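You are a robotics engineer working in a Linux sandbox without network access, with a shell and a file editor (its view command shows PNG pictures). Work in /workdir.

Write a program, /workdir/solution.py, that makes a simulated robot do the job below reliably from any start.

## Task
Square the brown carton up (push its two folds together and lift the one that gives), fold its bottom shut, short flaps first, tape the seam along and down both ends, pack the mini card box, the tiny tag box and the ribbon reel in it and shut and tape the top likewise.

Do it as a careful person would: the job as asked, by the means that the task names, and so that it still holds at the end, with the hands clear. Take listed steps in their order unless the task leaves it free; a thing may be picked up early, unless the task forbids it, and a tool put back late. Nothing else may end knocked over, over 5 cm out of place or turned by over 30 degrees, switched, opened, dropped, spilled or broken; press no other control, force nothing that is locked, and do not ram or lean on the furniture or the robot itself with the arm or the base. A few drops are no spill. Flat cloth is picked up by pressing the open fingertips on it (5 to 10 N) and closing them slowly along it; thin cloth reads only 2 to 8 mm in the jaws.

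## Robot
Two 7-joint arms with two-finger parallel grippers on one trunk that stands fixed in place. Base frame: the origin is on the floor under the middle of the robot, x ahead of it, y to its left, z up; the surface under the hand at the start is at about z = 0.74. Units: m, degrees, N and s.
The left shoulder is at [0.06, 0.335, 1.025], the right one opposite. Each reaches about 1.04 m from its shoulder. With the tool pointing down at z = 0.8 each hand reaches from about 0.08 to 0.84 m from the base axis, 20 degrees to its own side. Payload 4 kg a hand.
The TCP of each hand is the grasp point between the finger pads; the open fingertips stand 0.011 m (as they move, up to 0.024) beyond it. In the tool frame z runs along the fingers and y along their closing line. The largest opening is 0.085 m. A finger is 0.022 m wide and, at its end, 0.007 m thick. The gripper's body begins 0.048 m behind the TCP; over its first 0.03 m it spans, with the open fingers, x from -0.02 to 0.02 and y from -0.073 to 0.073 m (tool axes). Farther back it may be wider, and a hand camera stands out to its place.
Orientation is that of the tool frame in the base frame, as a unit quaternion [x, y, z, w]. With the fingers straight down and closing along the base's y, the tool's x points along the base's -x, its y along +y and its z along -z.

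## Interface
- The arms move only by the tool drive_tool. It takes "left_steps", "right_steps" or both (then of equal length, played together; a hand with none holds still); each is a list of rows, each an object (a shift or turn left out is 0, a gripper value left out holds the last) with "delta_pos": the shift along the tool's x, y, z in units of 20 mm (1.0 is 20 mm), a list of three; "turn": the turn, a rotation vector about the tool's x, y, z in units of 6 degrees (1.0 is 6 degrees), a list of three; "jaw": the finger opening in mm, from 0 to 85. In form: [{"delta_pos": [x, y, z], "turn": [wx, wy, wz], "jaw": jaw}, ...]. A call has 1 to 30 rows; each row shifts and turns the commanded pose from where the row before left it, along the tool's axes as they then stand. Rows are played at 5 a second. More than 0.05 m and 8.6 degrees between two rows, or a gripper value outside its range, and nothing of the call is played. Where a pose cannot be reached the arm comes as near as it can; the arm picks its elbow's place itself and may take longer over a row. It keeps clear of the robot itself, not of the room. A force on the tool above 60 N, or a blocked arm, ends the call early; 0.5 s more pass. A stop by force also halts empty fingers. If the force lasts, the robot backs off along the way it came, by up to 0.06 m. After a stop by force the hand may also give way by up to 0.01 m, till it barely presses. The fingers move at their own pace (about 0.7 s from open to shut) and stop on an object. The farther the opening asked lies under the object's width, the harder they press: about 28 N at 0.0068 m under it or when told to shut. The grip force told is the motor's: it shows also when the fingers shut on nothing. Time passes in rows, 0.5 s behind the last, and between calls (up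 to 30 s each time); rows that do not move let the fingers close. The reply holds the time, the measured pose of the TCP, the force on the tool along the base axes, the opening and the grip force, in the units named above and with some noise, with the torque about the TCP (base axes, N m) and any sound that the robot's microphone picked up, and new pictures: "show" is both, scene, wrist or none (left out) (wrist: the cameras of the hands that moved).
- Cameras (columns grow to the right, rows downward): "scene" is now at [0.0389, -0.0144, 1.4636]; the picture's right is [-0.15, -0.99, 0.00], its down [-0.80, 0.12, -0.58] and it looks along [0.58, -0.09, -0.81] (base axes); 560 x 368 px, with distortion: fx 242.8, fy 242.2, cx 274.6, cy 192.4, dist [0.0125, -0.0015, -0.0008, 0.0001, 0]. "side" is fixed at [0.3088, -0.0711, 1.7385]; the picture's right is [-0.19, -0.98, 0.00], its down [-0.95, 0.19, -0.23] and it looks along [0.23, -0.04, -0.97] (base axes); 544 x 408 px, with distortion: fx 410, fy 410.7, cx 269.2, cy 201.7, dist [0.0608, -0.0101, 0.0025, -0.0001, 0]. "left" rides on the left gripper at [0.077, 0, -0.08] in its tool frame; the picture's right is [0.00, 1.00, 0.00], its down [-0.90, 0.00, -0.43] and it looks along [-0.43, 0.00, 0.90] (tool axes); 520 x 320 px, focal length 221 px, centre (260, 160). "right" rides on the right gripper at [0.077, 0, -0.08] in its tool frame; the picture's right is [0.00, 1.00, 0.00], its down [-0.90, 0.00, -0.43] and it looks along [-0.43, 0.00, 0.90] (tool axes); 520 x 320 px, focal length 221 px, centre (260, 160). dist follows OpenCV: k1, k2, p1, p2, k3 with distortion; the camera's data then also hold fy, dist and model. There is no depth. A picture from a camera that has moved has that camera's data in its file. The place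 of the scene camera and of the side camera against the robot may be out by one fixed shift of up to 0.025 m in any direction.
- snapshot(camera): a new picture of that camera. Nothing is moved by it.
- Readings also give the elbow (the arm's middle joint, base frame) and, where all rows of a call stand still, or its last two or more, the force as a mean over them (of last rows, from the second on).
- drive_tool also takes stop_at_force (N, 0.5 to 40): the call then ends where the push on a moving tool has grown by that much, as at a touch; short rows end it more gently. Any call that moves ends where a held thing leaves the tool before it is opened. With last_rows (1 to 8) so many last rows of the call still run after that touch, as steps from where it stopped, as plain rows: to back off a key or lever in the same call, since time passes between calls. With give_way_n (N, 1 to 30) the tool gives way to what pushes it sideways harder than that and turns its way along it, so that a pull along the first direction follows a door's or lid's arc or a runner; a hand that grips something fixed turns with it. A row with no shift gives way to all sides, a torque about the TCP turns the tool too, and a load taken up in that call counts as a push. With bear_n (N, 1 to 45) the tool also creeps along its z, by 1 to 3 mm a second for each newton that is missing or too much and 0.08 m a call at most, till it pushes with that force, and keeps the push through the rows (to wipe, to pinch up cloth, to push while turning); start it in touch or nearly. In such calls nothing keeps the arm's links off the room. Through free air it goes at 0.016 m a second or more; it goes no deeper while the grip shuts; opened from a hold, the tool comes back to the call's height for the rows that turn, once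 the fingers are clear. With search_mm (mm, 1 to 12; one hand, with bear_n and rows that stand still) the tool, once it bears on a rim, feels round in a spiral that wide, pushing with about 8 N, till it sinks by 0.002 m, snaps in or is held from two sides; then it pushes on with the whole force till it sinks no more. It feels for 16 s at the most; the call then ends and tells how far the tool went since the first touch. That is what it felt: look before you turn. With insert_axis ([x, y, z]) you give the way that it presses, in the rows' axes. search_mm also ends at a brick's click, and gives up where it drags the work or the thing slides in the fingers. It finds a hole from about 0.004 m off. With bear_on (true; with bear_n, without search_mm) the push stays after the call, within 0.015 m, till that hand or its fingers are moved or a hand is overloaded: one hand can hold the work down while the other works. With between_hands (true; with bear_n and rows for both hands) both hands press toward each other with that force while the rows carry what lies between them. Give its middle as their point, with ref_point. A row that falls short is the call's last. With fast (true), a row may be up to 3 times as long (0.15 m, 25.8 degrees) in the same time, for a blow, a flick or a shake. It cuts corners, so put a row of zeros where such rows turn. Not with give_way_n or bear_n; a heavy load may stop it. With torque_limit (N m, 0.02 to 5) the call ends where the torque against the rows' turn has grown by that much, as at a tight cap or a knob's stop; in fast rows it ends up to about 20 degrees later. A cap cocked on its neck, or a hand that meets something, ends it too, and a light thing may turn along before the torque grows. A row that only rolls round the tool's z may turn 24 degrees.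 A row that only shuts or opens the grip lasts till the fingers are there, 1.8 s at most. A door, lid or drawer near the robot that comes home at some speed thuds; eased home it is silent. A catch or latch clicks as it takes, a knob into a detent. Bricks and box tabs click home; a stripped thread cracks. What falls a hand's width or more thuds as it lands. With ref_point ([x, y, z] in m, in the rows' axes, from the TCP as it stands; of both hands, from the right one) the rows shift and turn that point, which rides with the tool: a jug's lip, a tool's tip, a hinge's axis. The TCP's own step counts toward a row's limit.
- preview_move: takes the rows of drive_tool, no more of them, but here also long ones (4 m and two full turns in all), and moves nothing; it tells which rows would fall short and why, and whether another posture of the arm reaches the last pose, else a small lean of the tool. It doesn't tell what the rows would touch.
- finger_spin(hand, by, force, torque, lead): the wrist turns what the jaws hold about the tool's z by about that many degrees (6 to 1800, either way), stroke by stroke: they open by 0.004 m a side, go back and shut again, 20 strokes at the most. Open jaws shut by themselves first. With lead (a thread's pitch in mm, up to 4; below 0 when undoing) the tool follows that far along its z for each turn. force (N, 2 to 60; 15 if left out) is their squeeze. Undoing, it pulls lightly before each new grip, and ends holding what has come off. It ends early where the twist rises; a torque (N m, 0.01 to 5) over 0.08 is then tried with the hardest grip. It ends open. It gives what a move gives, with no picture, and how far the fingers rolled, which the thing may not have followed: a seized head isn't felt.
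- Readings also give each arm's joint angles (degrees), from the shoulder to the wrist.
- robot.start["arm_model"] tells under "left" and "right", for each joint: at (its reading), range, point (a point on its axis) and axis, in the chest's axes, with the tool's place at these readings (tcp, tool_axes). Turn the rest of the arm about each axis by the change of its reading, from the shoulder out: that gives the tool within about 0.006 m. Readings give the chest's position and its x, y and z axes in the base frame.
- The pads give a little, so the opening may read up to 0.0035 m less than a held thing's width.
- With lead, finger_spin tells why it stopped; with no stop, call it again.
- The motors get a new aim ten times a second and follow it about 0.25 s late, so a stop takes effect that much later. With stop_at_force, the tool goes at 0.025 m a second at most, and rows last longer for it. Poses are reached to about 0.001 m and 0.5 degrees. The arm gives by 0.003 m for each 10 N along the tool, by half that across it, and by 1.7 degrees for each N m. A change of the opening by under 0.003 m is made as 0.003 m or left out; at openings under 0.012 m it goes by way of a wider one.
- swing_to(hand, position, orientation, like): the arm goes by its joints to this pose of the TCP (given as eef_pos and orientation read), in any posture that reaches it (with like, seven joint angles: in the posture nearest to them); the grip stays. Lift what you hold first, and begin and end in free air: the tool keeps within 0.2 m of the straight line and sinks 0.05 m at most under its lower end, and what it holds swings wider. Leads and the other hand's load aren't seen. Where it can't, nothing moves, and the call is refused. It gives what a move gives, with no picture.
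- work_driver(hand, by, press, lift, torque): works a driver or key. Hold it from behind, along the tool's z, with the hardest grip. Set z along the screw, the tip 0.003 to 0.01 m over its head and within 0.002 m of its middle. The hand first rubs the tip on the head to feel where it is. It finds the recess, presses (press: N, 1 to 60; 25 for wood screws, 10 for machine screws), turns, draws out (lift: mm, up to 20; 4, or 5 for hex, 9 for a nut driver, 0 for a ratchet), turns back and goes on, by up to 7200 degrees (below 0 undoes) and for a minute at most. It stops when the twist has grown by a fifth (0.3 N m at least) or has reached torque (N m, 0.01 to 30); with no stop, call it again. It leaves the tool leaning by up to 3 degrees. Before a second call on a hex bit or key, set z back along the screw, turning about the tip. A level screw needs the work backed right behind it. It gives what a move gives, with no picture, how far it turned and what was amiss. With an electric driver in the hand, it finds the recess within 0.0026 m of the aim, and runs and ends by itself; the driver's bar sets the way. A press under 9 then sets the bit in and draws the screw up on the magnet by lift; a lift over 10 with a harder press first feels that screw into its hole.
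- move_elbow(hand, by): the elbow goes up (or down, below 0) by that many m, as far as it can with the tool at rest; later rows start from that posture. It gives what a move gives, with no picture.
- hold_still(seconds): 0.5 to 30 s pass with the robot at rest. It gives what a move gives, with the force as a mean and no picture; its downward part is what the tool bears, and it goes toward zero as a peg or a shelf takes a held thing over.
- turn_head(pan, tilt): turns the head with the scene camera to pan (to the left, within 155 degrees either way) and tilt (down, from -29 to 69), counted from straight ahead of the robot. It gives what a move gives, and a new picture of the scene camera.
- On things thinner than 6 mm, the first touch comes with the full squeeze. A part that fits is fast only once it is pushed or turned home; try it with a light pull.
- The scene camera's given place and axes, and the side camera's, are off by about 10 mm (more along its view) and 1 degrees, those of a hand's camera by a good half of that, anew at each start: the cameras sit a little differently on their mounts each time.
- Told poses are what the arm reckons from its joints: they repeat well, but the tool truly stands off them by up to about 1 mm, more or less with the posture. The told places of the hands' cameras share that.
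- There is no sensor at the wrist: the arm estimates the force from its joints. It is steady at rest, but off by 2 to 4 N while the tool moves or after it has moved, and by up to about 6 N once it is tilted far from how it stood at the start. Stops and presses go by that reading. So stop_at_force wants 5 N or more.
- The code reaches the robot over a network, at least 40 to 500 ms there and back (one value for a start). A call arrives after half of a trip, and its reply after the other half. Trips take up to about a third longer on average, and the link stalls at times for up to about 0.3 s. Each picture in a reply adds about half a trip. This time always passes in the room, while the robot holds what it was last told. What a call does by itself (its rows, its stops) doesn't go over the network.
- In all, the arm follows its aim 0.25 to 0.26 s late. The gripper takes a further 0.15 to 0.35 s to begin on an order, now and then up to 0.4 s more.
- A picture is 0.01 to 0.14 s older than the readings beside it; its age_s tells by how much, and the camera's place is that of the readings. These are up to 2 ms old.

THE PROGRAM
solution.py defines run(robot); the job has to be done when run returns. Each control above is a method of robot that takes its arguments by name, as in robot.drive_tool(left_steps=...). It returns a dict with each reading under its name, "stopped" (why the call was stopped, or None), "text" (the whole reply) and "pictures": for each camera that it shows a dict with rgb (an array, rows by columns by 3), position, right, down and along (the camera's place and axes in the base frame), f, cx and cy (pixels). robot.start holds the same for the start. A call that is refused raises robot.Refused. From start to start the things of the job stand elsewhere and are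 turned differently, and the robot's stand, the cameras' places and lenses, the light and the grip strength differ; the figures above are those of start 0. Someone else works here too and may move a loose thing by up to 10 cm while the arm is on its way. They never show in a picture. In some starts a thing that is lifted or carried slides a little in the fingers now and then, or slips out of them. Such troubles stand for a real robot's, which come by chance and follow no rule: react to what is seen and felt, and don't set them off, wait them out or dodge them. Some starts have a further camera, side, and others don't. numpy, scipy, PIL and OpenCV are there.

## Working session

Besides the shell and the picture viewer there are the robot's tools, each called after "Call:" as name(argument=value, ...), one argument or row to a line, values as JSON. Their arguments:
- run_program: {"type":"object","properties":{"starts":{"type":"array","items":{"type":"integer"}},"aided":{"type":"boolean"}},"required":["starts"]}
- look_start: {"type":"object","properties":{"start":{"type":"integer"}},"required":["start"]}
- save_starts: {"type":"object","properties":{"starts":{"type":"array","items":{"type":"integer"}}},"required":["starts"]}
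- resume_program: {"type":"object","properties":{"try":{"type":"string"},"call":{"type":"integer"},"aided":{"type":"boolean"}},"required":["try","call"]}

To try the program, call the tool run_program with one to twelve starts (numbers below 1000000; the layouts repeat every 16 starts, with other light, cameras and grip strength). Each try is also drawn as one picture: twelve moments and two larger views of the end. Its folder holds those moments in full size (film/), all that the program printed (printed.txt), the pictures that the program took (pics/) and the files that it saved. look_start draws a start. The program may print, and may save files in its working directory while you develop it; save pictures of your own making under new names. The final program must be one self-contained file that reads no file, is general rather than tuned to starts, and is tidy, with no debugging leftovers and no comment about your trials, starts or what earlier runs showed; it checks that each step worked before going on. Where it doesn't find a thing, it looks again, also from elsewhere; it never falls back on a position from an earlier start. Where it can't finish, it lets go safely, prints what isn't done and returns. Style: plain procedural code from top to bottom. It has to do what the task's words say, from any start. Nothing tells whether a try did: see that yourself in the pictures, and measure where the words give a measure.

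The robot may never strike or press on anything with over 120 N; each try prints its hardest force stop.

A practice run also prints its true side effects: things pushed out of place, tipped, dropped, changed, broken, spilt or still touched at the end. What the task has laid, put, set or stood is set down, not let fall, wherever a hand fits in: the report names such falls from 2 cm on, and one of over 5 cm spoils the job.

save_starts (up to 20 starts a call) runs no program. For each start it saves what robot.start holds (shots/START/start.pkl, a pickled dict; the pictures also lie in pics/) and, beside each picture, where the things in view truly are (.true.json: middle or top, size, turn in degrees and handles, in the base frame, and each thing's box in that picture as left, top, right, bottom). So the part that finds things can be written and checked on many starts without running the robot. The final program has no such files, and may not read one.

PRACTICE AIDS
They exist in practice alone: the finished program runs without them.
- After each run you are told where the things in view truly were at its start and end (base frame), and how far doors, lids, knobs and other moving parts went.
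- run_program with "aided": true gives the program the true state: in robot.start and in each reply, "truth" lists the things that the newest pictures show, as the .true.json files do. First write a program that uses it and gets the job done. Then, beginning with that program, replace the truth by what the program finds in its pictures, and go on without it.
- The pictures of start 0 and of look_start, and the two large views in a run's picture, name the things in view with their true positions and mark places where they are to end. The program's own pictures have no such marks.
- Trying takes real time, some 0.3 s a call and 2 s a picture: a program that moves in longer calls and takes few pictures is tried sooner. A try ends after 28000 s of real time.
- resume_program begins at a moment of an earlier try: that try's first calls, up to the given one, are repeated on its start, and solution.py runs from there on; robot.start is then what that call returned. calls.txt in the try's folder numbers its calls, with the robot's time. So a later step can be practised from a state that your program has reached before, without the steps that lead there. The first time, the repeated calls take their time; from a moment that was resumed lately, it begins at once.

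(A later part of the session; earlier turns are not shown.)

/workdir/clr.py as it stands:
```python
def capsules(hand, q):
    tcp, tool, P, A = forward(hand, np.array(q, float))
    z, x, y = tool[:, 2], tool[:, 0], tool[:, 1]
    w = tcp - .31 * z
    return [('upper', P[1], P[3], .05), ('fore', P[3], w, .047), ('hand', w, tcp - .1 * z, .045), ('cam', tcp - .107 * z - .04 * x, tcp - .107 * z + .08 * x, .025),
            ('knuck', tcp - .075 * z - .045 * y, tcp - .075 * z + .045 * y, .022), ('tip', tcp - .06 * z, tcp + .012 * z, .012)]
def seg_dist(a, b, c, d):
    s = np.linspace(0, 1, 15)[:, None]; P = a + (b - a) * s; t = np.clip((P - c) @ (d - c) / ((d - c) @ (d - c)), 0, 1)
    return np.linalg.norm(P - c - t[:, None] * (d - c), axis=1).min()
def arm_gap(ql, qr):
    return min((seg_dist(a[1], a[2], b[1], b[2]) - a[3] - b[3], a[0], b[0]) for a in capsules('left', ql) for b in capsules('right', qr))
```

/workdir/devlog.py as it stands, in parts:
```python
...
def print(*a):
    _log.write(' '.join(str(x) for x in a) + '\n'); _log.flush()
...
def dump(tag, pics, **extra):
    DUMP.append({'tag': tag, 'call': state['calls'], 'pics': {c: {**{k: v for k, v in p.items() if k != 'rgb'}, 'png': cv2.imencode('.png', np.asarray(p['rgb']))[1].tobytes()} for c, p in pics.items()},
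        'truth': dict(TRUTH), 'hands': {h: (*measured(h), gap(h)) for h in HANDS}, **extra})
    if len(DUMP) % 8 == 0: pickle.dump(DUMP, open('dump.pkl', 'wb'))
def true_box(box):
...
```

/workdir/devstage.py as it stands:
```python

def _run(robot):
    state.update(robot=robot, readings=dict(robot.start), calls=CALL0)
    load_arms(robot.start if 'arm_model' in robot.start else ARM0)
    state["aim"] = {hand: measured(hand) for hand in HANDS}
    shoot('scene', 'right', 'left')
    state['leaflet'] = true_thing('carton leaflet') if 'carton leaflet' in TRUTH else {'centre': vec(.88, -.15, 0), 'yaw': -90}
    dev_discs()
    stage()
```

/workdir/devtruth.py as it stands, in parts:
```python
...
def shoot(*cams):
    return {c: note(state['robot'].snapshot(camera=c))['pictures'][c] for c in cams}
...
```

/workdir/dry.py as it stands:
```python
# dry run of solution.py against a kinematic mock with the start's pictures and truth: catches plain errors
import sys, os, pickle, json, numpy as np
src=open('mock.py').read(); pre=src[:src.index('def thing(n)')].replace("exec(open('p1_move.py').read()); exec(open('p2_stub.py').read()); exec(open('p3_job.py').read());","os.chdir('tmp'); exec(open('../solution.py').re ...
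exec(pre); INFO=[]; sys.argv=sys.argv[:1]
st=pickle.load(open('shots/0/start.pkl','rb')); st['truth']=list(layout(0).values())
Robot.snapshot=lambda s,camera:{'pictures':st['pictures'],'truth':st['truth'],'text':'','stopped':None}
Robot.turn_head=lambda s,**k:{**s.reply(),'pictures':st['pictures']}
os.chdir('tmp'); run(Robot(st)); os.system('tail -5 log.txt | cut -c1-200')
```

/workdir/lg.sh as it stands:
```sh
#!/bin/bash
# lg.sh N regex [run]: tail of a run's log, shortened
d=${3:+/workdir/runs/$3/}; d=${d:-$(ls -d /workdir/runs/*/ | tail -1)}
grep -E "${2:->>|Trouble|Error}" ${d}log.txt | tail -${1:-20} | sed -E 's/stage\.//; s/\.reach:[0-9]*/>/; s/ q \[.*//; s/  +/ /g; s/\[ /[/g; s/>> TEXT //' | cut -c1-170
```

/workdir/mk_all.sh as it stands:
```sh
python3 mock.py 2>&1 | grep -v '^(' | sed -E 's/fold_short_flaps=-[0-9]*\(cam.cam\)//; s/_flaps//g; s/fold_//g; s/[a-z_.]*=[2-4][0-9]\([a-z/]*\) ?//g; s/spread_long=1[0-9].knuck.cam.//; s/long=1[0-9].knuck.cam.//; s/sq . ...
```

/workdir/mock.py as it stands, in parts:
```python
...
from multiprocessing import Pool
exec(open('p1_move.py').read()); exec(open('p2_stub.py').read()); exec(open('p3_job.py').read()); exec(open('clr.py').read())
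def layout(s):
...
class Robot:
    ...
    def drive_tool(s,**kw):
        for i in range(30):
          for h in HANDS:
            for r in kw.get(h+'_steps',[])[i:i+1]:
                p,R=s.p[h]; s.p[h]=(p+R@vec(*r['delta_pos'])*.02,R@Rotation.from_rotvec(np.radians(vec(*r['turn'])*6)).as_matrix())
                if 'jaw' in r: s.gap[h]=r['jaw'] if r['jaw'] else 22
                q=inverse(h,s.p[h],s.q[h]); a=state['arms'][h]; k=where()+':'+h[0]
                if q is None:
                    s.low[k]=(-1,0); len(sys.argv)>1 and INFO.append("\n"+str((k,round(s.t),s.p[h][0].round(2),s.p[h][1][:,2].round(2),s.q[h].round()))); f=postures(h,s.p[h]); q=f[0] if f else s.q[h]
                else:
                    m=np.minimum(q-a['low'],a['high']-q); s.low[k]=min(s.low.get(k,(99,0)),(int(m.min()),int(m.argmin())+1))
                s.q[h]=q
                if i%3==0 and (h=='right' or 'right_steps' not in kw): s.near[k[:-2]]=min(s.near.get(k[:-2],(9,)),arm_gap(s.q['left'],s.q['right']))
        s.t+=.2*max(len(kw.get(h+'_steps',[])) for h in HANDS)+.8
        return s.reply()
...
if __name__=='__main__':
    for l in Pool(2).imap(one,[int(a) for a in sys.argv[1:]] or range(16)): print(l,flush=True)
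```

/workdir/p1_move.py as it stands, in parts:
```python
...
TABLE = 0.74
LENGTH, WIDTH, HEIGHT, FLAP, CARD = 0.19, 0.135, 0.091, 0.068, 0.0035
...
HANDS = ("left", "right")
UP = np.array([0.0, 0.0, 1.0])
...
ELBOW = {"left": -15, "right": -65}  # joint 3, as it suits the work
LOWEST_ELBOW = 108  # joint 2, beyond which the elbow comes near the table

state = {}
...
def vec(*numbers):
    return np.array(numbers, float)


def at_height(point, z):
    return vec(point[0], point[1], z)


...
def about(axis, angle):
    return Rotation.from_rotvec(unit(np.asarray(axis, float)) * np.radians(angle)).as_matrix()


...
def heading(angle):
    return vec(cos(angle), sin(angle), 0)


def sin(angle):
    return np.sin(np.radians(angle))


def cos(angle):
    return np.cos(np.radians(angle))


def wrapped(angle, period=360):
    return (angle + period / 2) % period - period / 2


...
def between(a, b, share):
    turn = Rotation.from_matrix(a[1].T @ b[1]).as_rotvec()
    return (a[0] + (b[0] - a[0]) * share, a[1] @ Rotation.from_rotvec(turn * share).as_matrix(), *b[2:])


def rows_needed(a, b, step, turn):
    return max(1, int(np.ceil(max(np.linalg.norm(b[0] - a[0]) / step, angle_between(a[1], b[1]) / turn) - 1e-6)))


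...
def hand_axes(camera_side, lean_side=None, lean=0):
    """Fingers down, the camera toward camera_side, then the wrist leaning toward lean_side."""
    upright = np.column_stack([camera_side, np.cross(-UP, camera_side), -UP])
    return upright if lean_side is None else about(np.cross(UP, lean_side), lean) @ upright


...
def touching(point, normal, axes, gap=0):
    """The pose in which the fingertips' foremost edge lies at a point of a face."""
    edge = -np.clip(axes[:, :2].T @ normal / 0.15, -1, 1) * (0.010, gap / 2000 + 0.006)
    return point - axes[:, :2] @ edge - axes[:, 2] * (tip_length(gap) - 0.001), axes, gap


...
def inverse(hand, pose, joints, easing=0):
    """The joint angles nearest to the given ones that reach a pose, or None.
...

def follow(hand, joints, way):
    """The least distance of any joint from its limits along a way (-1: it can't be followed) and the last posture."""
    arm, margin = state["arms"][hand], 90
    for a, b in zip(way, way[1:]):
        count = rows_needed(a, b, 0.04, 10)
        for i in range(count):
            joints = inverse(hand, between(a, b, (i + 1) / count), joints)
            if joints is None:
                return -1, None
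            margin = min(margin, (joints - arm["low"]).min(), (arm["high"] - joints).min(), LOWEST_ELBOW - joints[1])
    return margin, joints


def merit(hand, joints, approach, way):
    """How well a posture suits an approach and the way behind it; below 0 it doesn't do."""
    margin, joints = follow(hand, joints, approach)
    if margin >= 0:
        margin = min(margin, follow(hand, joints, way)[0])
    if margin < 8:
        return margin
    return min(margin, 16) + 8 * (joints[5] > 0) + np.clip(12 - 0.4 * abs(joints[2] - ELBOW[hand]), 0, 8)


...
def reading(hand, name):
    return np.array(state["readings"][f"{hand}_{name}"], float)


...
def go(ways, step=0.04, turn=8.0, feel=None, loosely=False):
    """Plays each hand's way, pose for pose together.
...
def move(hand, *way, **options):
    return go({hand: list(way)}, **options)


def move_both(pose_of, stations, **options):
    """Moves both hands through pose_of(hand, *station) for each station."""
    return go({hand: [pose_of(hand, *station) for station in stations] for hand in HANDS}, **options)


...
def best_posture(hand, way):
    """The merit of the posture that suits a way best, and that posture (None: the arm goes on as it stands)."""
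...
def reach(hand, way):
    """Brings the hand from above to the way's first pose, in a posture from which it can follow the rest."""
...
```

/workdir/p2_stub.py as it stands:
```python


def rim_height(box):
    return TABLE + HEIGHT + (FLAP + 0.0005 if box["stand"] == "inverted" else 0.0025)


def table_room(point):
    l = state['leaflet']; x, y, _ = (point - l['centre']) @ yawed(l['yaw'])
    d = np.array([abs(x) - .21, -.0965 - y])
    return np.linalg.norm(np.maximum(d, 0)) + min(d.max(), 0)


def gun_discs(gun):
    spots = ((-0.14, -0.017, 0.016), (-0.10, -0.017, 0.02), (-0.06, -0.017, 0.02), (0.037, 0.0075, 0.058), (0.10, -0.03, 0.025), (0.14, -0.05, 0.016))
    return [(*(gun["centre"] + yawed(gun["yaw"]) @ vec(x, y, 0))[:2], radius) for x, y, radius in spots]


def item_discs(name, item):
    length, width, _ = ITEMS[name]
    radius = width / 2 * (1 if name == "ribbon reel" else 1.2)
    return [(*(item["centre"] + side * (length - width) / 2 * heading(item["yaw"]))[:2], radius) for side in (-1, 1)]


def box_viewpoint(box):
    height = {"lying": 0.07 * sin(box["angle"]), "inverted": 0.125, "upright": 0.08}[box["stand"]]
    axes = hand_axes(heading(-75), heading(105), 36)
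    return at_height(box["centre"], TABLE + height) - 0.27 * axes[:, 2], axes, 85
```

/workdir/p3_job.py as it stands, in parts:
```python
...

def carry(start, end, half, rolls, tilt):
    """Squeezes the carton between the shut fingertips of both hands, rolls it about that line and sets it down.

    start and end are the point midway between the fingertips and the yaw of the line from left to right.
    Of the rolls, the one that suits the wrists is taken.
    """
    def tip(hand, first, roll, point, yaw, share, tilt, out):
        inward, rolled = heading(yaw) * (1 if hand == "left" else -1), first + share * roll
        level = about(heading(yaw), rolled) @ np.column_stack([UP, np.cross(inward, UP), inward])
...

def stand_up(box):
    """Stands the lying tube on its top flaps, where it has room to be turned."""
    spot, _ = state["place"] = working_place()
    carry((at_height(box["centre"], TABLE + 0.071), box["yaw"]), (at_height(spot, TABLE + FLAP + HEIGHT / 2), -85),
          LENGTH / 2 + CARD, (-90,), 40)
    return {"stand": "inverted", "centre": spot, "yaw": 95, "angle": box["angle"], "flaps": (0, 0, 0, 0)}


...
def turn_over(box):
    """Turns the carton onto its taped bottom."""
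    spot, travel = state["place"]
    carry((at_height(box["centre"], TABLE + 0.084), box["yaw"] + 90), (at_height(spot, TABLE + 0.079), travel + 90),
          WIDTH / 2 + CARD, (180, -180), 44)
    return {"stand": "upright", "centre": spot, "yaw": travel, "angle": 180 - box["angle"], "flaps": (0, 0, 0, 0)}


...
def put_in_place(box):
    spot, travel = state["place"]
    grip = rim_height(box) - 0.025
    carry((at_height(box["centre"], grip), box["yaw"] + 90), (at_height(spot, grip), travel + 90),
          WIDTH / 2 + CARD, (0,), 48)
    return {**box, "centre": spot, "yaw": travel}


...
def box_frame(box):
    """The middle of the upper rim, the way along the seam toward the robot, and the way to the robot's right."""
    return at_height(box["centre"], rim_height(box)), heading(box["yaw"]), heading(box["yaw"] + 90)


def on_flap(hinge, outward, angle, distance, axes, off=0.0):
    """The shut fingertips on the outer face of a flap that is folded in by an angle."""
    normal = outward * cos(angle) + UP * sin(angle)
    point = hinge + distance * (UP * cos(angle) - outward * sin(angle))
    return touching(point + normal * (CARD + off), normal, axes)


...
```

```bash
cd /workdir && python3 - <<'EOF'
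s=open('p3_job.py').read()
i=s.index('def carry('); j=s.index('def stand_up')
s=s[:i]+'''def carry(start, end, half, rolls, tilts):
    """Squeezes the carton between the shut fingertips of both hands, rolls it about that line and sets it down.

    start and end are the point midway between the fingertips and the yaw of the line from left to right.
    Of the rolls, and of the tilts by which the fingers point down, those that suit the arms are taken.
    """
    def tip(hand, first, tilt, roll, point, yaw, rolled, tilted, out):
        inward, angle = heading(yaw) * (1 if hand == "left" else -1), first + rolled * roll
        level = about(heading(yaw), angle) @ np.column_stack([UP, np.cross(inward, UP), inward])
        edge = (0.011 * abs(cos(angle)) + 0.007 * abs(sin(angle))) * UP
        tilting = about(np.cross(UP, inward), tilted * tilt)
        return point - inward * (half + out) + edge - tilting @ (edge + 0.024 * inward), tilting @ level, 0

    def plan(hand, roll):
        return max((best_posture(hand, [tip(hand, *hold, roll, *station) for station in whole])[0], hold)
                   for hold in itertools.product((90, -90), tilts))

    def pose(hand, *station):
        return tip(hand, *plans[roll][hand][1], roll, *station)

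    (source, yaw), (target, new_yaw), squeeze = start, end, -0.005
    if rolls == (0,):
        aloft = [(source + 0.02 * UP, yaw, 0, 1), (target + 0.02 * UP, new_yaw, 1, 1)]
    else:
        free, free_yaw = vec(0.47, -0.16, TABLE + 0.19), new_yaw + wrapped(-88 - new_yaw) / 2
        aloft = [(at_height(source, free[2]), yaw, 0, 1), (free, free_yaw, 0, 1), (free, free_yaw, 0, 0),
                 (free, free_yaw, 0.5, 0), (free, free_yaw, 1, 0), (free, free_yaw, 1, 1),
                 (at_height(target, free[2]), new_yaw, 1, 1)]
    aloft = [(*station, squeeze) for station in aloft]
    down, away = (target - 0.002 * UP, new_yaw, 1, 1), (target + 0.15 * UP, new_yaw, 1, 1, 0.04)
    whole = [(source + 0.13 * UP, yaw, 0, 1, 0.04), (source, yaw, 0, 1, 0.025), (source, yaw, 0, 1, squeeze), *aloft,
             (*down, squeeze), (*down, 0.03), away]
    plans = {roll: {hand: plan(hand, roll) for hand in HANDS} for roll in rolls}
    roll = max(rolls, key=lambda roll: min(plans[roll].values()))
    for hand in HANDS:
        reach(hand, [pose(hand, *station) for station in whole])
    move_both(pose, whole[1:2], step=0.025)
    move_both(pose, whole[2:3], step=0.004)
    move_both(pose, aloft + [(target + 0.008 * UP, new_yaw, 1, 1, squeeze)], step=0.012, turn=5.5)
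    move_both(pose, [(*down, squeeze), (*down, 0.012)], step=0.003)
    move_both(pose, whole[-2:])


'''+s[j:]
s=s.replace("(-90,), 40)","(-90,), (40,))").replace("(180, -180), 44)","(180, -180), (40, 52))").replace("(0,), 48)","(0,), (40, 52))")
open('p3_job.py','w').write(s)
EOF
time bash mk_all.sh | sed 's/park.reach:r=[0-5](q6)//' | grep -v 'low: .. near: |'
```

```text
0 t=912 B [ 0.49 -0.21] 204	 low: reach:l=0(q5) turn_over.carry:l=4(q5)	 near: | 28 swings
1 t=907 B [ 0.49 -0.21] 204	 low: reach:l=0(q5) turn_over.carry:l=4(q5)	 near: | 29 swings
2 t=913 B [ 0.48 -0.18] 208	 low: 	 near: | 29 swings
3 t=938 B [ 0.49 -0.21] 204	 low: reach:l=0(q5) turn_over.carry:l=4(q5)	 near: | 30 swings
4 t=947 B [ 0.49 -0.21] 204	 low: reach:l=0(q5) turn_over.carry:l=4(q5)	 near: | 28 swings
5 t=929 B [ 0.49 -0.21] 204	 low: reach:l=0(q5) turn_over.carry:l=4(q5)	 near: | 26 swings
6 t=941 B [ 0.5 -0.21] 204	 low: reach:l=0(q5) turn_over.carry:l=5(q5)	 near: | 31 swings
7 t=913 B [ 0.45 -0.12] 216	 low: turn_over.carry.reach:r=3(q6)	 near: | 26 swings
8 t=926 B [ 0.47 -0.14] 214	 low: turn_over.carry:l=4(q4)	 near: | 30 swings
9 t=947 B [ 0.49 -0.21] 204	 low: reach:l=0(q5) turn_over.carry:l=4(q5)	 near: | 30 swings
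10 t=925 B [ 0.45 -0.19] 212	 low: turn_over.carry.reach:r=1(q6)	 near: short.reach=19(hand/upper) short.reach.swing=12(cam/upper) | 23 swings
11 t=947 B [ 0.49 -0.21] 204	 low: reach:l=0(q5) turn_over.carry:l=4(q5)	 near: | 33 swings
12 t=942 B [ 0.49 -0.21] 204	 low: reach:l=0(q5) turn_over.carry:l=4(q5)	 near: | 35 swings
13 t=911 B [ 0.49 -0.21] 204	 low: reach:l=0(q5) turn_over.carry:l=4(q5)	 near: | 30 swings
14 t=942 B [ 0.5 -0.21] 204	 low: reach:l=0(q5) turn_over.carry:l=5(q5)	 near: | 35 swings
15 t=940 B [ 0.49 -0.21] 204	 low: reach:l=0(q5) turn_over.carry:l=4(q5)	 near: | 29 swings
real	2m46.746s
user	5m27.043s
sys	0m0.242s
```

```bash
cd /workdir && python3 - <<'EOF'
s=open('p1_move.py').read()
i=s.index('def follow('); j=s.index('def merit(')
s=s[:i]+'''def follow(hand, joints, way):
    """The least leeway of any joint along a way (-1: it can't be followed) and the last posture.

    A joint that has to whirl round, as near a straight wrist, counts as having little.
    """
    arm, margin = state["arms"][hand], 90
    for a, b in zip(way, way[1:]):
        count = rows_needed(a, b, 0.04, 10)
        for i in range(count):
            before, joints = joints, inverse(hand, between(a, b, (i + 1) / count), joints)
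            if joints is None or joints[1] > LOWEST_ELBOW:
                return -1, None
            margin = min(margin, (joints - arm["low"]).min(), (arm["high"] - joints).min(),
                         300 / (1 + np.abs(joints - before).max()))
    return margin, joints


'''+s[j:]
s=s.replace("LOWEST_ELBOW = 108","LOWEST_ELBOW = 104")
open('p1_move.py','w').write(s)
s=open('mock.py').read()
s=s.replace("                s.q[h]=q\n","                if np.abs(q-s.q[h]).max()>20 and 'reach' not in k: s.low[k+'~']=min(s.low.get(k+'~',(0,0)),(-int(np.abs(q-s.q[h]).max()),int(np.abs(q-s.q[h]).argmax())+1))\n                s.q[h]=q\n")
s=s.replace("range(16))","(0,2,6,7,8,10,12))")
open('mock.py','w').write(s)
EOF
time bash mk_all.sh | sed 's/park.reach:r=[0-5](q6)//'
```

```text
0 t=912 B [ 0.49 -0.21] 204	 low: reach:l=0(q5) turn_over.carry:l=4(q5) turn_over.carry:l~=-24(q7)	 near: | 28 swings
2 t=913 B [ 0.48 -0.18] 208	 low: 	 near: | 29 swings
6 t=941 B [ 0.5 -0.21] 204	 low: reach:l=0(q5) turn_over.carry:l=5(q5) turn_over.carry:l~=-24(q7)	 near: | 31 swings
7 t=923 B [ 0.45 -0.12] 216	 low: turn_over.carry.reach:r=3(q6) turn_over.carry:l~=-37(q5)	 near: | 27 swings
8 t=934 B [ 0.47 -0.14] 214	 low: turn_over.carry:l=4(q4)	 near: | 33 swings
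10 t=927 B [ 0.45 -0.19] 212	 low: turn_over.carry.reach:r=1(q6) turn_over.carry:l~=-25(q6)	 near: short.reach=19(hand/upper) short.reach.swing=12(cam/upper) | 24 swings
12 t=942 B [ 0.49 -0.21] 204	 low: reach:l=0(q5) turn_over.carry:l=4(q5) turn_over.carry:l~=-24(q7)	 near: | 35 swings
real	1m20.313s
user	2m22.528s
sys	0m0.207s
```

```bash
cd /workdir
./mk.sh p1_move.py p2_stub.py p3_job.py devlog.py devtruth.py && python3 dry.py | tail -3
```

```text
Trouble: stand

>> END real 3 s card [0.633, 0.079, 0.756] y9 t0 | tag [0.503, 0.1, 0.754] y144 t0 | reel [0.764, 0.078, 0.753] y-167 t0 | tape [0.538, -0.52, 0.769] y5 t0 
```

Call:
run_program(
  starts=[101,103,106],
  aided=true,
)

```text
start 101: the program ran to its end; ended at 537 s after 156 calls; force stops 0; side effects: carton left bottom is still touched; tape gun is still touched; picture: runs/040_start101/film.png
truly, at the start (base frame, m): brown carton middle [0.559, -0.2, 0.742], turned -96.0 degrees; mini card box middle [0.574, 0.035, 0.756], turned 119.0 degrees; brown carton inside top [0.519, -0.195, 0.811], turned -96.0 degrees; tiny tag box middle [0.694, 0.056, 0.754], turned -52.0 degrees; ribbon reel middle [0.376, -0.049, 0.753], turned -87.0 degrees; brown carton back bottom flap middle [0.465, -0.325, 0.75], turned to 0.0 degrees (shut 90.0, open 0.0); brown carton back wall middle [0.545, -0.334, 0.75], turned to 178.0 degrees (shut 90.0, open 0.0); brown carton front bottom flap middle [0.479, -0.191, 0.742], turned to 0.0 degrees (shut 90.0, open 0.0); brown carton left bottom flap middle [0.486, -0.164, 0.748], turned to 0.0 degrees (shut 90.0, open 0.0); brown carton back top flap middle [0.624, -0.342, 0.75], turned to 0.0 degrees (shut 90.0, open 0.0); red tape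 gun middle [0.552, -0.499, 0.769], turned -16.0 degrees; brown carton left wall middle [0.562, -0.172, 0.748], turned to 2.0 degrees (shut 90.0, open 0.0); brown carton front top flap middle [0.638, -0.208, 0.742], turned to 0.0 degrees (shut 90.0, open 0.0); brown carton left top flap middle [0.637, -0.18, 0.748], turned to 0.0 degrees (shut 90.0, open 0.0)
truly, at the end (base frame, m): brown carton middle [0.575, -0.269, 0.854], turned 36.0 degrees; mini card box middle [0.574, 0.035, 0.756], turned 119.0 degrees; brown carton inside top [0.534, -0.213, 0.894], turned 36.0 degrees; tiny tag box middle [0.694, 0.056, 0.754], turned -52.0 degrees; ribbon reel middle [0.376, -0.049, 0.753], turned -87.0 degrees; brown carton left bottom flap middle [0.487, -0.25, 0.892], turned to 96.3 degrees (shut 90.0, open 0.0); brown carton left wall middle [0.459, -0.269, 0.854], turned to 87.1 degrees (shut 90.0, open 0.0); brown carton front bottom flap middle [0.575, -0.269, 0.934], turned to 1.1 degrees (shut 90.0, open 0.0); red tape gun middle [0.704, -0.197, 1.047], turned -32.0 degrees; brown carton back bottom flap middle [0.498, -0.153, 0.934], turned to -1.5 degrees (shut 90.0, open 0.0); brown carton back wall middle [0.499, -0.154, 0.854], turned to 92.9 degrees (shut 90.0, open 0.0); brown carton left top flap middle [0.459, -0.269, 0.778], turned to -0.0 degrees (shut 90.0, open 0.0); brown carton right bottom flap middle [0.596, -0.167, 0.921], turned to 42.4 degrees (shut 90.0, open 0.0); brown carton front top flap middle [0.575, -0.269, 0.774], turned to 0.6 degrees (shut 90.0, open 0.0); brown carton right wall middle [0.615, -0.154, 0.854], turned to 87.1 degrees (shut 90.0, open 0.0); brown carton back top flap middle [0.499, -0.154, 0.774], turned to 1.7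 degrees (shut 90.0, open 0.0)
truly, parts that move: brown carton back bottom flap turns from 90 (shut) to 0 (open) degrees: 0 at the start, -1.8 to 3.7 on the way, -1.5 at the end; brown carton back wall turns from 90 (shut) to 0 (open) degrees: 178 at the start, 47 to 178 on the way, 92.9 at the end; brown carton front bottom flap turns from 90 (shut) to 0 (open) degrees: 0 at the start, -0.5 to 1.1 on the way, 1.1 at the end; brown carton left bottom flap turns from 90 (shut) to 0 (open) degrees: 0 at the start, 0 to 132.7 on the way, 96.3 at the end; brown carton back top flap turns from 90 (shut) to 0 (open) degrees: 0 at the start, -2.9 to 1.7 on the way, 1.7 at the end; brown carton left wall turns from 90 (shut) to 0 (open) degrees: 2 at the start, 2 to 133 on the way, 87.1 at the end; brown carton front top flap turns from 90 (shut) to 0 (open) degrees: 0 at the start, 0 to 5.4 on the way, 0.6 at the end; brown carton left top flap turns from 90 (shut) to 0 (open) degrees: 0 at the start, 0 to 0 on the way, -0 at the end

start 103: the program ran to its end; ended at 496 s after 139 calls; force stops 0; side effects: carton left bottom is still touched; tape gun is still touched; picture: runs/040_start103/film.png
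truly, at the start (base frame, m): brown carton middle [0.41, -0.111, 0.742], turned -85.0 degrees; mini card box middle [0.454, 0.067, 0.756], turned 16.0 degrees; brown carton inside top [0.371, -0.114, 0.811], turned -85.0 degrees; tiny tag box middle [0.328, 0.102, 0.754], turned 166.0 degrees; ribbon reel middle [0.526, 0.162, 0.753], turned -142.0 degrees; brown carton back top flap middle [0.503, -0.237, 0.75], turned to 0.0 degrees (shut 90.0, open 0.0); brown carton back wall middle [0.423, -0.245, 0.75], turned to 178.0 degrees (shut 90.0, open 0.0); red tape gun middle [0.411, -0.478, 0.769], turned -19.0 degrees; brown carton back bottom flap middle [0.344, -0.252, 0.75], turned to 0.0 degrees (shut 90.0, open 0.0); brown carton front top flap middle [0.49, -0.103, 0.742], turned to 0.0 degrees (shut 90.0, open 0.0); carton leaflet middle [0.699, -0.041, 0.873], turned -94.0 degrees; brown carton left top flap middle [0.484, -0.076, 0.748], turned to 0.0 degrees (shut 90.0, open 0.0); brown carton left wall middle [0.408, -0.083, 0.748], turned to 2.0 degrees (shut 90.0, open 0.0); brown carton front bottom flap middle [0.331, -0.118, 0.742], turned to 0.0 degrees (shut 90.0, open 0.0); brown carton left bottom flap middle [0.332, -0.09, 0.748], turned to 0.0 degrees (shut 90.0, open 0.0)
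truly, at the end (base frame, m): brown carton middle [0.542, -0.152, 0.854], turned 64.0 degrees; mini card box middle [0.454, 0.067, 0.756], turned 16.0 degrees; brown carton inside top [0.48, -0.121, 0.894], turned 64.0 degrees; tiny tag box middle [0.328, 0.102, 0.754], turned 166.0 degrees; ribbon reel middle [0.526, 0.162, 0.753], turned -142.0 degrees; brown carton left bottom flap middle [0.455, -0.175, 0.892], turned to 96.8 degrees (shut 90.0, open 0.0); brown carton left wall middle [0.438, -0.205, 0.854], turned to 87.1 degrees (shut 90.0, open 0.0); red tape gun middle [0.608, -0.082, 1.112], turned 34.0 degrees; brown carton front bottom flap middle [0.54, -0.151, 0.934], turned to 2.8 degrees (shut 90.0, open 0.0); brown carton back bottom flap middle [0.42, -0.084, 0.934], turned to -1.4 degrees (shut 90.0, open 0.0); brown carton back wall middle [0.42, -0.085, 0.854], turned to 92.9 degrees (shut 90.0, open 0.0); brown carton right bottom flap middle [0.513, -0.052, 0.921], turned to 42.8 degrees (shut 90.0, open 0.0); brown carton left top flap middle [0.438, -0.205, 0.778], turned to -0.0 degrees (shut 90.0, open 0.0); brown carton front top flap middle [0.542, -0.152, 0.774], turned to -0.3 degrees (shut 90.0, open 0.0); brown carton right wall middle [0.524, -0.032, 0.854], turned to 87.1 degrees (shut 90.0, open 0.0); brown carton back top flap middle [0.421, -0.085, 0.774], turned to 1.8 degrees (shut 90.0, open 0.0)
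truly, parts that move: brown carton back top flap turns from 90 (shut) to 0 (open) degrees: 0 at the start, -0.3 to 1.8 on the way, 1.8 at the end; brown carton back wall turns from 90 (shut) to 0 (open) degrees: 178 at the start, 47.5 to 178 on the way, 92.9 at the end; brown carton back bottom flap turns from 90 (shut) to 0 (open) degrees: 0 at the start, -2.6 to 3.4 on the way, -1.4 at the end; brown carton front top flap turns from 90 (shut) to 0 (open) degrees: 0 at the start, -0.3 to 11.9 on the way, -0.3 at the end; brown carton left top flap turns from 90 (shut) to 0 (open) degrees: 0 at the start, 0 to 0 on the way, -0 at the end; brown carton left wall turns from 90 (shut) to 0 (open) degrees: 2 at the start, 2 to 132.5 on the way, 87.1 at the end; brown carton front bottom flap turns from 90 (shut) to 0 (open) degrees: 0 at the start, -0.5 to 3.2 on the way, 2.8 at the end; brown carton left bottom flap turns from 90 (shut) to 0 (open) degrees: 0 at the start, 0 to 136.6 on the way, 96.8 at the end

start 106: the program ran to its end; ended at 605 s after 195 calls; force stops 0; side effects: none; picture: runs/040_start106/film.png
truly, at the start (base frame, m): brown carton middle [0.35, -0.141, 0.742], turned -105.0 degrees; mini card box middle [0.457, 0.054, 0.756], turned 99.0 degrees; brown carton inside top [0.311, -0.131, 0.811], turned -105.0 degrees; tiny tag box middle [0.327, 0.035, 0.754], turned 113.0 degrees; ribbon reel middle [0.627, 0.103, 0.753], turned 5.0 degrees; red tape gun middle [0.402, -0.506, 0.769], turned 13.0 degrees; brown carton back top flap middle [0.393, -0.291, 0.75], turned to 0.0 degrees (shut 90.0, open 0.0); carton leaflet middle [0.702, -0.2, 0.873], turned -85.0 degrees; brown carton back wall middle [0.316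, -0.271, 0.75], turned to 178.0 degrees (shut 90.0, open 0.0); brown carton front top flap middle [0.427, -0.161, 0.742], turned to 0.0 degrees (shut 90.0, open 0.0); brown carton left top flap middle [0.43, -0.133, 0.748], turned to 0.0 degrees (shut 90.0, open 0.0); brown carton back bottom flap middle [0.238, -0.251, 0.75], turned to 0.0 degrees (shut 90.0, open 0.0); brown carton left wall middle [0.357, -0.114, 0.748], turned to 2.0 degrees (shut 90.0, open 0.0); brown carton left bottom flap middle [0.283, -0.095, 0.748], turned to 0.0 degrees (shut 90.0, open 0.0); brown carton front bottom flap middle [0.272, -0.121, 0.742], turned to 0.0 degrees (shut 90.0, open 0.0)
truly, at the end (base frame, m): brown carton middle [0.306, -0.265, 0.854], turned 82.0 degrees; mini card box middle [0.457, 0.054, 0.756], turned 99.0 degrees; brown carton inside top [0.236, -0.256, 0.891], turned 82.0 degrees; tiny tag box middle [0.327, 0.035, 0.754], turned 113.0 degrees; ribbon reel middle [0.627, 0.103, 0.753], turned 5.0 degrees; brown carton back bottom flap middle [0.165, -0.244, 0.929], turned to -1.3 degrees (shut 90.0, open 0.0); brown carton right bottom flap middle [0.244, -0.188, 0.912], turned to 59.0 degrees (shut 90.0, open 0.0); brown carton left bottom flap middle [0.227, -0.318, 0.904], turned to 72.1 degrees (shut 90.0, open 0.0); brown carton back wall middle [0.169, -0.244, 0.849], turned to 91.0 degrees (shut 90.0, open 0.0); brown carton front bottom flap middle [0.302, -0.265, 0.934], turned to 1.5 degrees (shut 90.0, open 0.0); brown carton right wall middle [0.251, -0.159, 0.852], turned to 89.0 degrees (shut 90.0, open 0.0); brown carton left wall middle [0.224, -0.351, 0.851], turned to 89.0 degrees (shut 90.0, open 0.0); brown carton back top flap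 middle [0.173, -0.244, 0.769], turned to 1.5 degrees (shut 90.0, open 0.0); brown carton right top flap middle [0.254, -0.159, 0.776], turned to 0.0 degrees (shut 90.0, open 0.0); brown carton left top flap middle [0.227, -0.35, 0.775], turned to 1.3 degrees (shut 90.0, open 0.0); brown carton front top flap middle [0.31, -0.265, 0.774], turned to -1.1 degrees (shut 90.0, open 0.0)
truly, parts that move: brown carton back top flap turns from 90 (shut) to 0 (open) degrees: 0 at the start, -1.8 to 1.5 on the way, 1.5 at the end; brown carton back wall turns from 90 (shut) to 0 (open) degrees: 178 at the start, 46.3 to 178 on the way, 91 at the end; brown carton front top flap turns from 90 (shut) to 0 (open) degrees: 0 at the start, -1.4 to 6.6 on the way, -1.1 at the end; brown carton left top flap turns from 90 (shut) to 0 (open) degrees: 0 at the start, 0 to 3.1 on the way, 1.3 at the end; brown carton back bottom flap turns from 90 (shut) to 0 (open) degrees: 0 at the start, -1.9 to 2.4 on the way, -1.3 at the end; brown carton left wall turns from 90 (shut) to 0 (open) degrees: 2 at the start, 2 to 133.7 on the way, 89 at the end; brown carton left bottom flap turns from 90 (shut) to 0 (open) degrees: 0 at the start, 0 to 120.4 on the way, 72.1 at the end; brown carton front bottom flap turns from 90 (shut) to 0 (open) degrees: 0 at the start, -1.5 to 7.3 on the way, 1.5 at the end
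```

```bash
cd /workdir && ./lg.sh 32 '>>|fold_long|fold_short' 040_start101 | cut -c1-150; ./lg.sh 12 '>> #|Trouble' 040_start106 | cut -c1-150
```

```text
>> #80 t289 box lying [0.513 -0.288] z0.811 y-92 a89.7 d [2. 3.] 0 
>> #97 t343 box inverted [0.496 -0.203] z0.854 y97 a81.4 d [-1. 1.] 2 
>> #110 t367 box inverted [0.499 -0.207] z0.854 y204 a78.7 d [2. -3.] 0 
 #111 t373 fold_short_flaps> r [0.617 -0.154 1.028] e [0 0 0] 0.2 F [-1 -1 2] T [0.1 -0.2 0.2] g0.0
 #112 swing fold_short_flaps> left [67. 33. -15. 65. 41. 65. -120.] [68. 33. -12. 65. 40. 65. -119.]
 #113 t384 fold_short_flaps> l [0.371 -0.256 1.019] e [0 -1 -1] 0.2 F [2 4 0] T [-0.6 0.2 -0.2] g0.0
 #114 t386 .fold_short_flaps:657 l [0.372 -0.255 0.96 ] e [0 0 0] 0.1 F [2 6 2] T [-0.7 0.2 -0.4] g0.0
 #114 t386 .fold_short_flaps:657 r [0.616 -0.155 0.968] e [-1 -1 0] 0.2 F [-1 0 0] T [0. -0.2 0.1] g0.0
 #115 t391 .fold_short_flaps:658 l [0.456 -0.227 0.901] e [4 1 8] 1.1 F [1 7 9] T [-0.8 -0.3 -0. ] g0.0
 #115 t391 .fold_short_flaps:658 r [0.538 -0.19 0.889] e [0 -1 -1] 0.4 F [-1 -4 -4] T [0.4 -0.4 0.3] g0.0
 #117 t411 .fold_short_flaps:660 l [0.43 -0.235 1.014] e [0 0 -1] 0.2 F [0 5 0] T [-0.8 0. -0.3] g0.0
 #117 t411 .fold_short_flaps:660 r [0.56 -0.18 1.019] e [0 0 0] 0.1 F [-1 -2 0] T [0.3 -0.2 0.2] g0.0
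>> #123 t428 box inverted [0.514 -0.197] z0.854 y198 a87.3 d [14. 9.] -6 lb=79 rb=35
 #124 t432 fold_long_flaps> l [0.478 -0.088 1.018] e [0 -1 0] 0.1 F [2 4 0] T [-0.6 0.2 -0. ] g0.0
 #125 t437 fold_long_flaps> r [0.523 -0.225 1.012] e [0 0 0] 0.1 F [0 -1 0] T [0.2 0.1 0.1] g85.3
 #126 t438 .fold_long_flaps:686 l [0.48 -0.092 0.958] e [1 0 0] 0.1 F [1 5 0] T [-0.7 0.1 -0.1] g0.0
 #126 t438 .fold_long_flaps:686 r [0.522 -0.224 0.947] e [-1 0 0] 0.1 F [1 2 0] T [-0.3 0.2 0.2] g85.3
 #127 t440 .fold_long_flaps:687 r [0.522 -0.225 0.903] e [-1 0 3] 0.7 F [-2 -1 4] T [0.1 -0.1 0.1] g85.6
 #128 t445 .fold_long_flaps:688 l [0.504 -0.165 0.922] e [0 1 1] 0.2 F [-1 9 4] T [-0.6 -0. -0.1] g0.0
 #129 t448 .fold_long_flaps:689 r [0.548 -0.302 0.961] e [0 0 0] 0.3 F [2 1 0] T [-0.1 0.2 0.3] g0.0
 #130 t453 .fold_long_flaps:690 r [0.521 -0.219 0.924] e [0 0 0] 0.2 F [2 1 1] T [-0.1 0.2 0.4] g0.0
 #132 t483 .fold_long_flaps:692 l [0.461 -0.035 1.038] e [0 0 0] 0.1 F [2 3 -1] T [-0.6 0.2 -0.3] g0.0
 #132 t483 .fold_long_flaps:692 r [0.566 -0.36 1.042] e [0 -1 1] 0.3 F [2 1 -2] T [-0. 0.4 0.2] g0.0
>> #136 t491 box inverted [0.556 -0.244] z0.854 y199 a88.5 d [42. -47.] 1 lb=79 rb=42
>> gun [0.552, -0.499, 0.769] -16.0
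>> #144 held [-0.0614 -0.0169 -0.0056] rot [0.3 34.9 -0. ] roller [0.65 -0.579 0.797]
>> #148 t519 box inverted [0.556 -0.244] z0.854 y199 a88.5 d [0. 0.] 0 lb=79 rb=42
>> #154 t532 box inverted [0.555 -0.242] z0.854 y199 a88.2 d [-1. 2.] 0 bb=-2 lb=95 rb=42
>> #155 held [-0.0622 -0.0161 -0.0045] rot [0.5 34.7 -0.6] roller [0.384 -0.442 0.918]
right hand out of reach, approached as far as the arm can: row 18 (row 18: joint 4, 6 at its end (1 is at the shoulder); short by 0.016 m and 2.0 degr
>> ERROR Traceback (most recent call last):
>> END real 733 s card [0.574, 0.035, 0.756] y119 t0 | tag [0.694, 0.056, 0.754] y-52 t0 | reel [0.376, -0.049, 0.753] y-87 t0 | tape [0.704, -0.197, 
>> #95 t315 box inverted [0.456 -0.19 ] z0.854 y95 a89.1 d [-1. 1.] 0 
>> #105 t335 box inverted [0.466 -0.187] z0.854 y212 a80.8 d [9. 4.] 0 
>> #118 t395 box inverted [0.465 -0.179] z0.854 y208 a87.4 d [-1. 8.] -4 lb=72 rb=73
>> #134 t466 box inverted [0.493 -0.231] z0.854 y207 a87.3 d [28. -51.] -1 ft=2 lb=72 rb=74
>> #142 held [-0.0531 -0.0183 -0.0013] rot [-0. -0.1 0. ] roller [0.551 -0.522 0.908]
>> #146 t493 box inverted [0.493 -0.231] z0.854 y207 a87.3 d [0. 0.] 0 ft=2 lb=72 rb=74
>> #152 t506 box inverted [0.492 -0.23 ] z0.854 y207 a87.1 d [-2. 1.] 0 bb=-2 lb=93 rb=73
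>> #153 held [-0.0532 -0.0173 -0.0012] rot [0. 0.2 0.1] roller [0.397 -0.549 0.958]
>> #171 held [-0.063 -0.0168 -0.0022] rot [-0.4 6.1 0.1] roller [0.387 -0.261 0.907]
>> #194 t596 box inverted [0.238 -0.254] z0.851 y262 a89.1 d [-254. -24.] 55 lb=72 rb=59
 raise Trouble(stopped or f"the {short[0]} arm fell short")
<run_path>.Trouble: the left arm fell short
```

View /workdir/runs/040_start101/film.png

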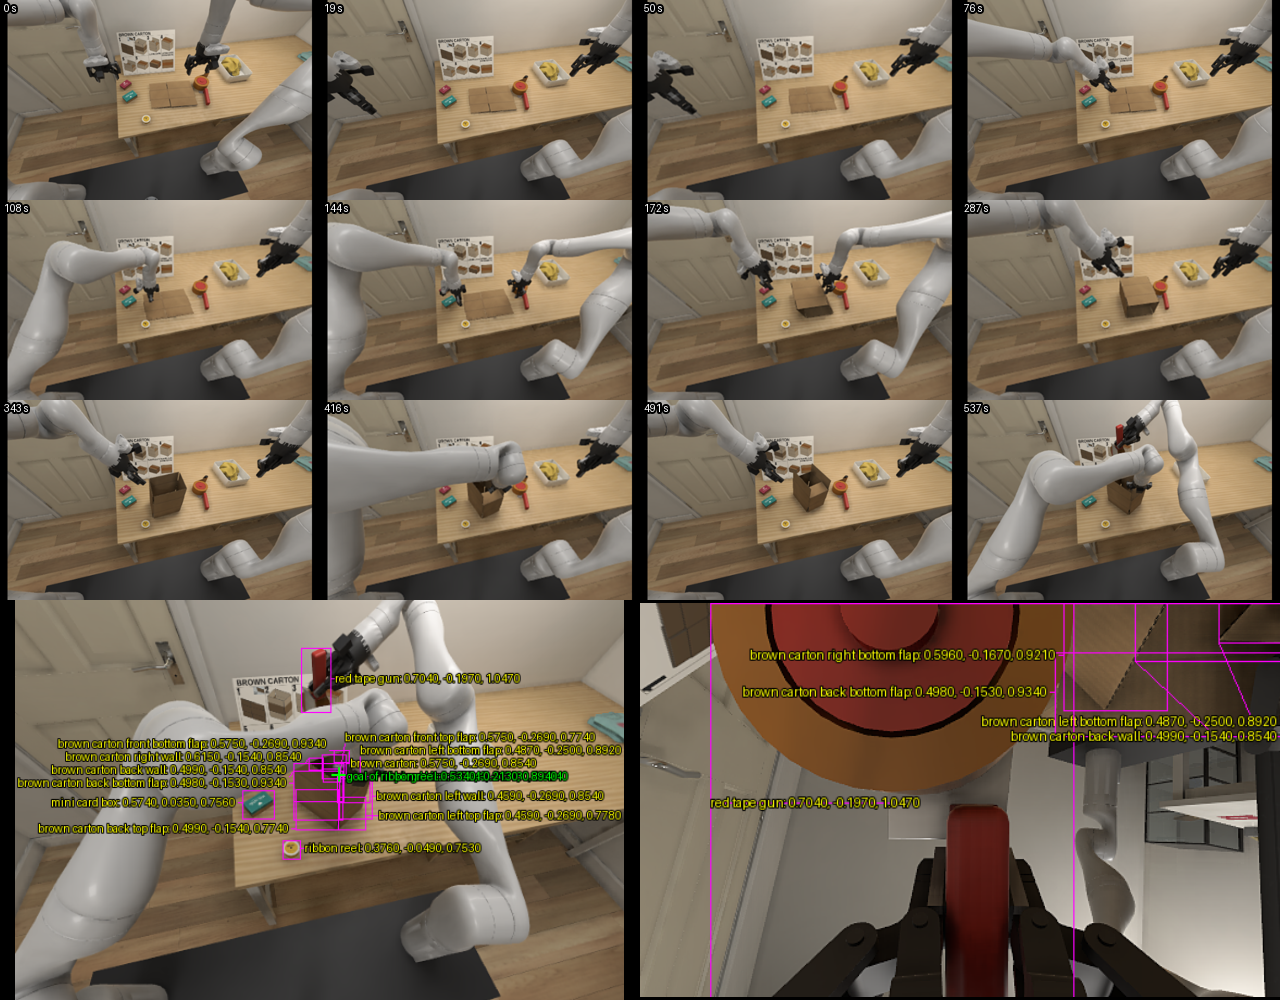

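```bash
cd /workdir && ./lg.sh 400 'box|carry' 040_start101 | grep -E '#(8[0-9]|9[0-7]) ' | cut -c1-130; ./lg.sh 30 '>> #' 040_start103 | head -7 | cut -c1-110; cat > st.py <<'EOF'
CALL0 = 118
def stage():
    box = true_box({'stand': 'inverted', 'yaw': 208, 'flaps': (72, 72, 0, 0)})
    rim, along, across = box_frame(box)
    def keep(z): return touching(rim + 0.036 * across + z * UP, UP, hand_axes(across, across, 14), 85)
    def pose(angle, off=0.0, lift=0.0, r=.045):
        return on_flap(rim - across * WIDTH / 2 + lift * UP, -across, angle, r, hand_axes(-along, -across, 40), off)
    def tell(tag):
        pics = shoot('scene', 'left', 'right'); t = true_box(box); dump(tag, pics)
        print('>>', tag, 'd', ((t['centre'] - box['centre']) @ np.c_[along, across] * 1000).round(1), 'z%.4f roll %.1f a%.1f' % (t['z'], t['roll'], t['angle']), ' '.join('%s=%.1f' % (n.split()[2][0], x['now']) for n, x in sorted(TRUTH.items()) if 'bottom flap' in n), 'L', (reading('left', 'force') @ np.c_[along, across, UP]).round(1), 'R', (reading('right', 'force') @ np.c_[along, across, UP]).round(1))
    reach('left', [pose(0, .025, .06), pose(0), pose(90)]); reach('right', [keep(.1), keep(0)])
    go({'left': [pose(0, .02)], 'right': [keep(.035)]}, step=.02); tell('above')
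    move('right', keep(0), step=.008); tell('k0')
    move('right', keep(-.011), step=.008); tell('k11')
    for a in (0, 5, 10, 20, 30):
        move('left', pose(a), step=.007); tell('a%d' % a)
EOF
./mk.sh p1_move.py p2_stub.py p3_job.py devlog.py devtruth.py devarm.py devstage.py st.py
```

```text
>> #80 t289 box lying [0.513 -0.288] z0.811 y-92 a89.7 d [2. 3.] 0 
 #81 t295 stand_up.carry> l [0.519 -0.127 0.958] e [0 0 0] 0.3 F [2 4 0] T [-0.6 0.2 -0.1] g0.0
 #82 t298 stand_up.carry> r [0.508 -0.449 0.957] e [1 0 -1] 0.2 F [3 0 -1] T [0.2 0.4 0.4] g0.0
 #83 t300 stand_up.carry:573 l [0.519 -0.141 0.829] e [1 0 1] 0.3 F [1 5 0] T [-0.5 0.1 -0. ] g0.0
 #83 t300 stand_up.carry:573 r [0.509 -0.435 0.827] e [1 -1 -1] 0.4 F [3 1 0] T [-0. 0.3 0.5] g0.0
 #84 t303 stand_up.carry:574 l [0.518 -0.169 0.829] e [1 2 1] 0.3 F [1 9 2] T [-0.5 0.2 0. ] g0.0
 #84 t303 stand_up.carry:574 r [0.51 -0.408 0.827] e [1 -4 -1] 0.6 F [2 -3 0] T [-0.3 0.1 0.3] g0.0
 #87 t319 stand_up.carry:575 l [0.488 -0.08 0.878] e [2 4 -1] 0.4 F [1 11 1] T [-0.3 0.2 -0.1] g0.0
 #87 t319 stand_up.carry:575 r [0.509 -0.327 0.878] e [2 -5 -1] 0.9 F [4 -5 -1] T [-0.2 0.4 0.6] g0.0
 #88 t322 stand_up.carry:576 l [0.486 -0.068 0.87 ] e [1 0 0] 0.3 F [2 3 0] T [-0.5 0.1 -0.1] g0.0
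 #88 t322 stand_up.carry:576 r [0.51 -0.34 0.869] e [1 -1 0] 0.4 F [2 3 -2] T [-0. 0.4 0.4] g0.0
 #89 t324 stand_up.carry:577 l [0.483 -0.04 1.021] e [1 0 0] 0.3 F [2 4 1] T [-0.5 0.1 -0.1] g0.0
 #89 t324 stand_up.carry:577 r [0.512 -0.367 1.021] e [1 -1 -1] 0.5 F [2 2 0] T [-0.1 0.3 0.3] g0.0
 #90 t325 find_box.park> r [0.512 -0.366 1.09 ] e [1 0 0] 0.6 F [3 1 -2] T [0. 0.3 0.4] g0.0
 #91 swing find_box.park> right [-85. 23. -64. 83. 21. 87. 21.] [-84. 23. -63. 83. 20. 87. 22.]
 #92 t332 find_box.park> r [0.36 -0.6 1.09] e [0 0 0] 0.3 F [0 0 0] T [-0. 0.1 0.1] g0.0
 #93 t333 find_box> l [0.483 -0.04 1.09 ] e [0 -1 0] 0.1 F [2 3 0] T [-0.4 0.2 -0.2] g0.0
 #94 swing find_box> left [19. 15. -15. 92. -27. 49. 56.] [18. 15. -16. 92. -26. 48. 55.]
 #95 t343 find_box> l [0.456 -0.05 1.083] e [0 0 -1] 0.4 F [2 4 1] T [-0.6 0.4 -0.2] g85.3
>> #97 t343 box inverted [0.496 -0.203] z0.854 y97 a81.4 d [-1. 1.] 2 
>> #32 t83 box lying [0.417 -0.178] z0.746 y-85 a2.0 d [0. 0.] 0 
>> #65 t240 box lying [0.423 -0.236] z0.811 y-85 a88.6 d [0. 9.] 0 
>> #80 t291 box inverted [0.452 -0.123] z0.854 y96 a85.0 d [-2. 1.] 1 ft=2
>> #92 t318 box inverted [0.462 -0.119] z0.854 y216 a77.7 d [7. 5.] 0 
>> #105 t382 box inverted [0.474 -0.107] z0.854 y209 a87.2 d [13. 12.] -7 lb=82 rb=35
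>> #118 t446 box inverted [0.523 -0.143] z0.854 y219 a87.1 d [49. -36.] 10 lb=87 rb=43 rt=2
>> #127 held [-0.0523 -0.0178 -0.0014] rot [0.3 -0.4 0.1] roller [0.528 -0.572 0.909]
```

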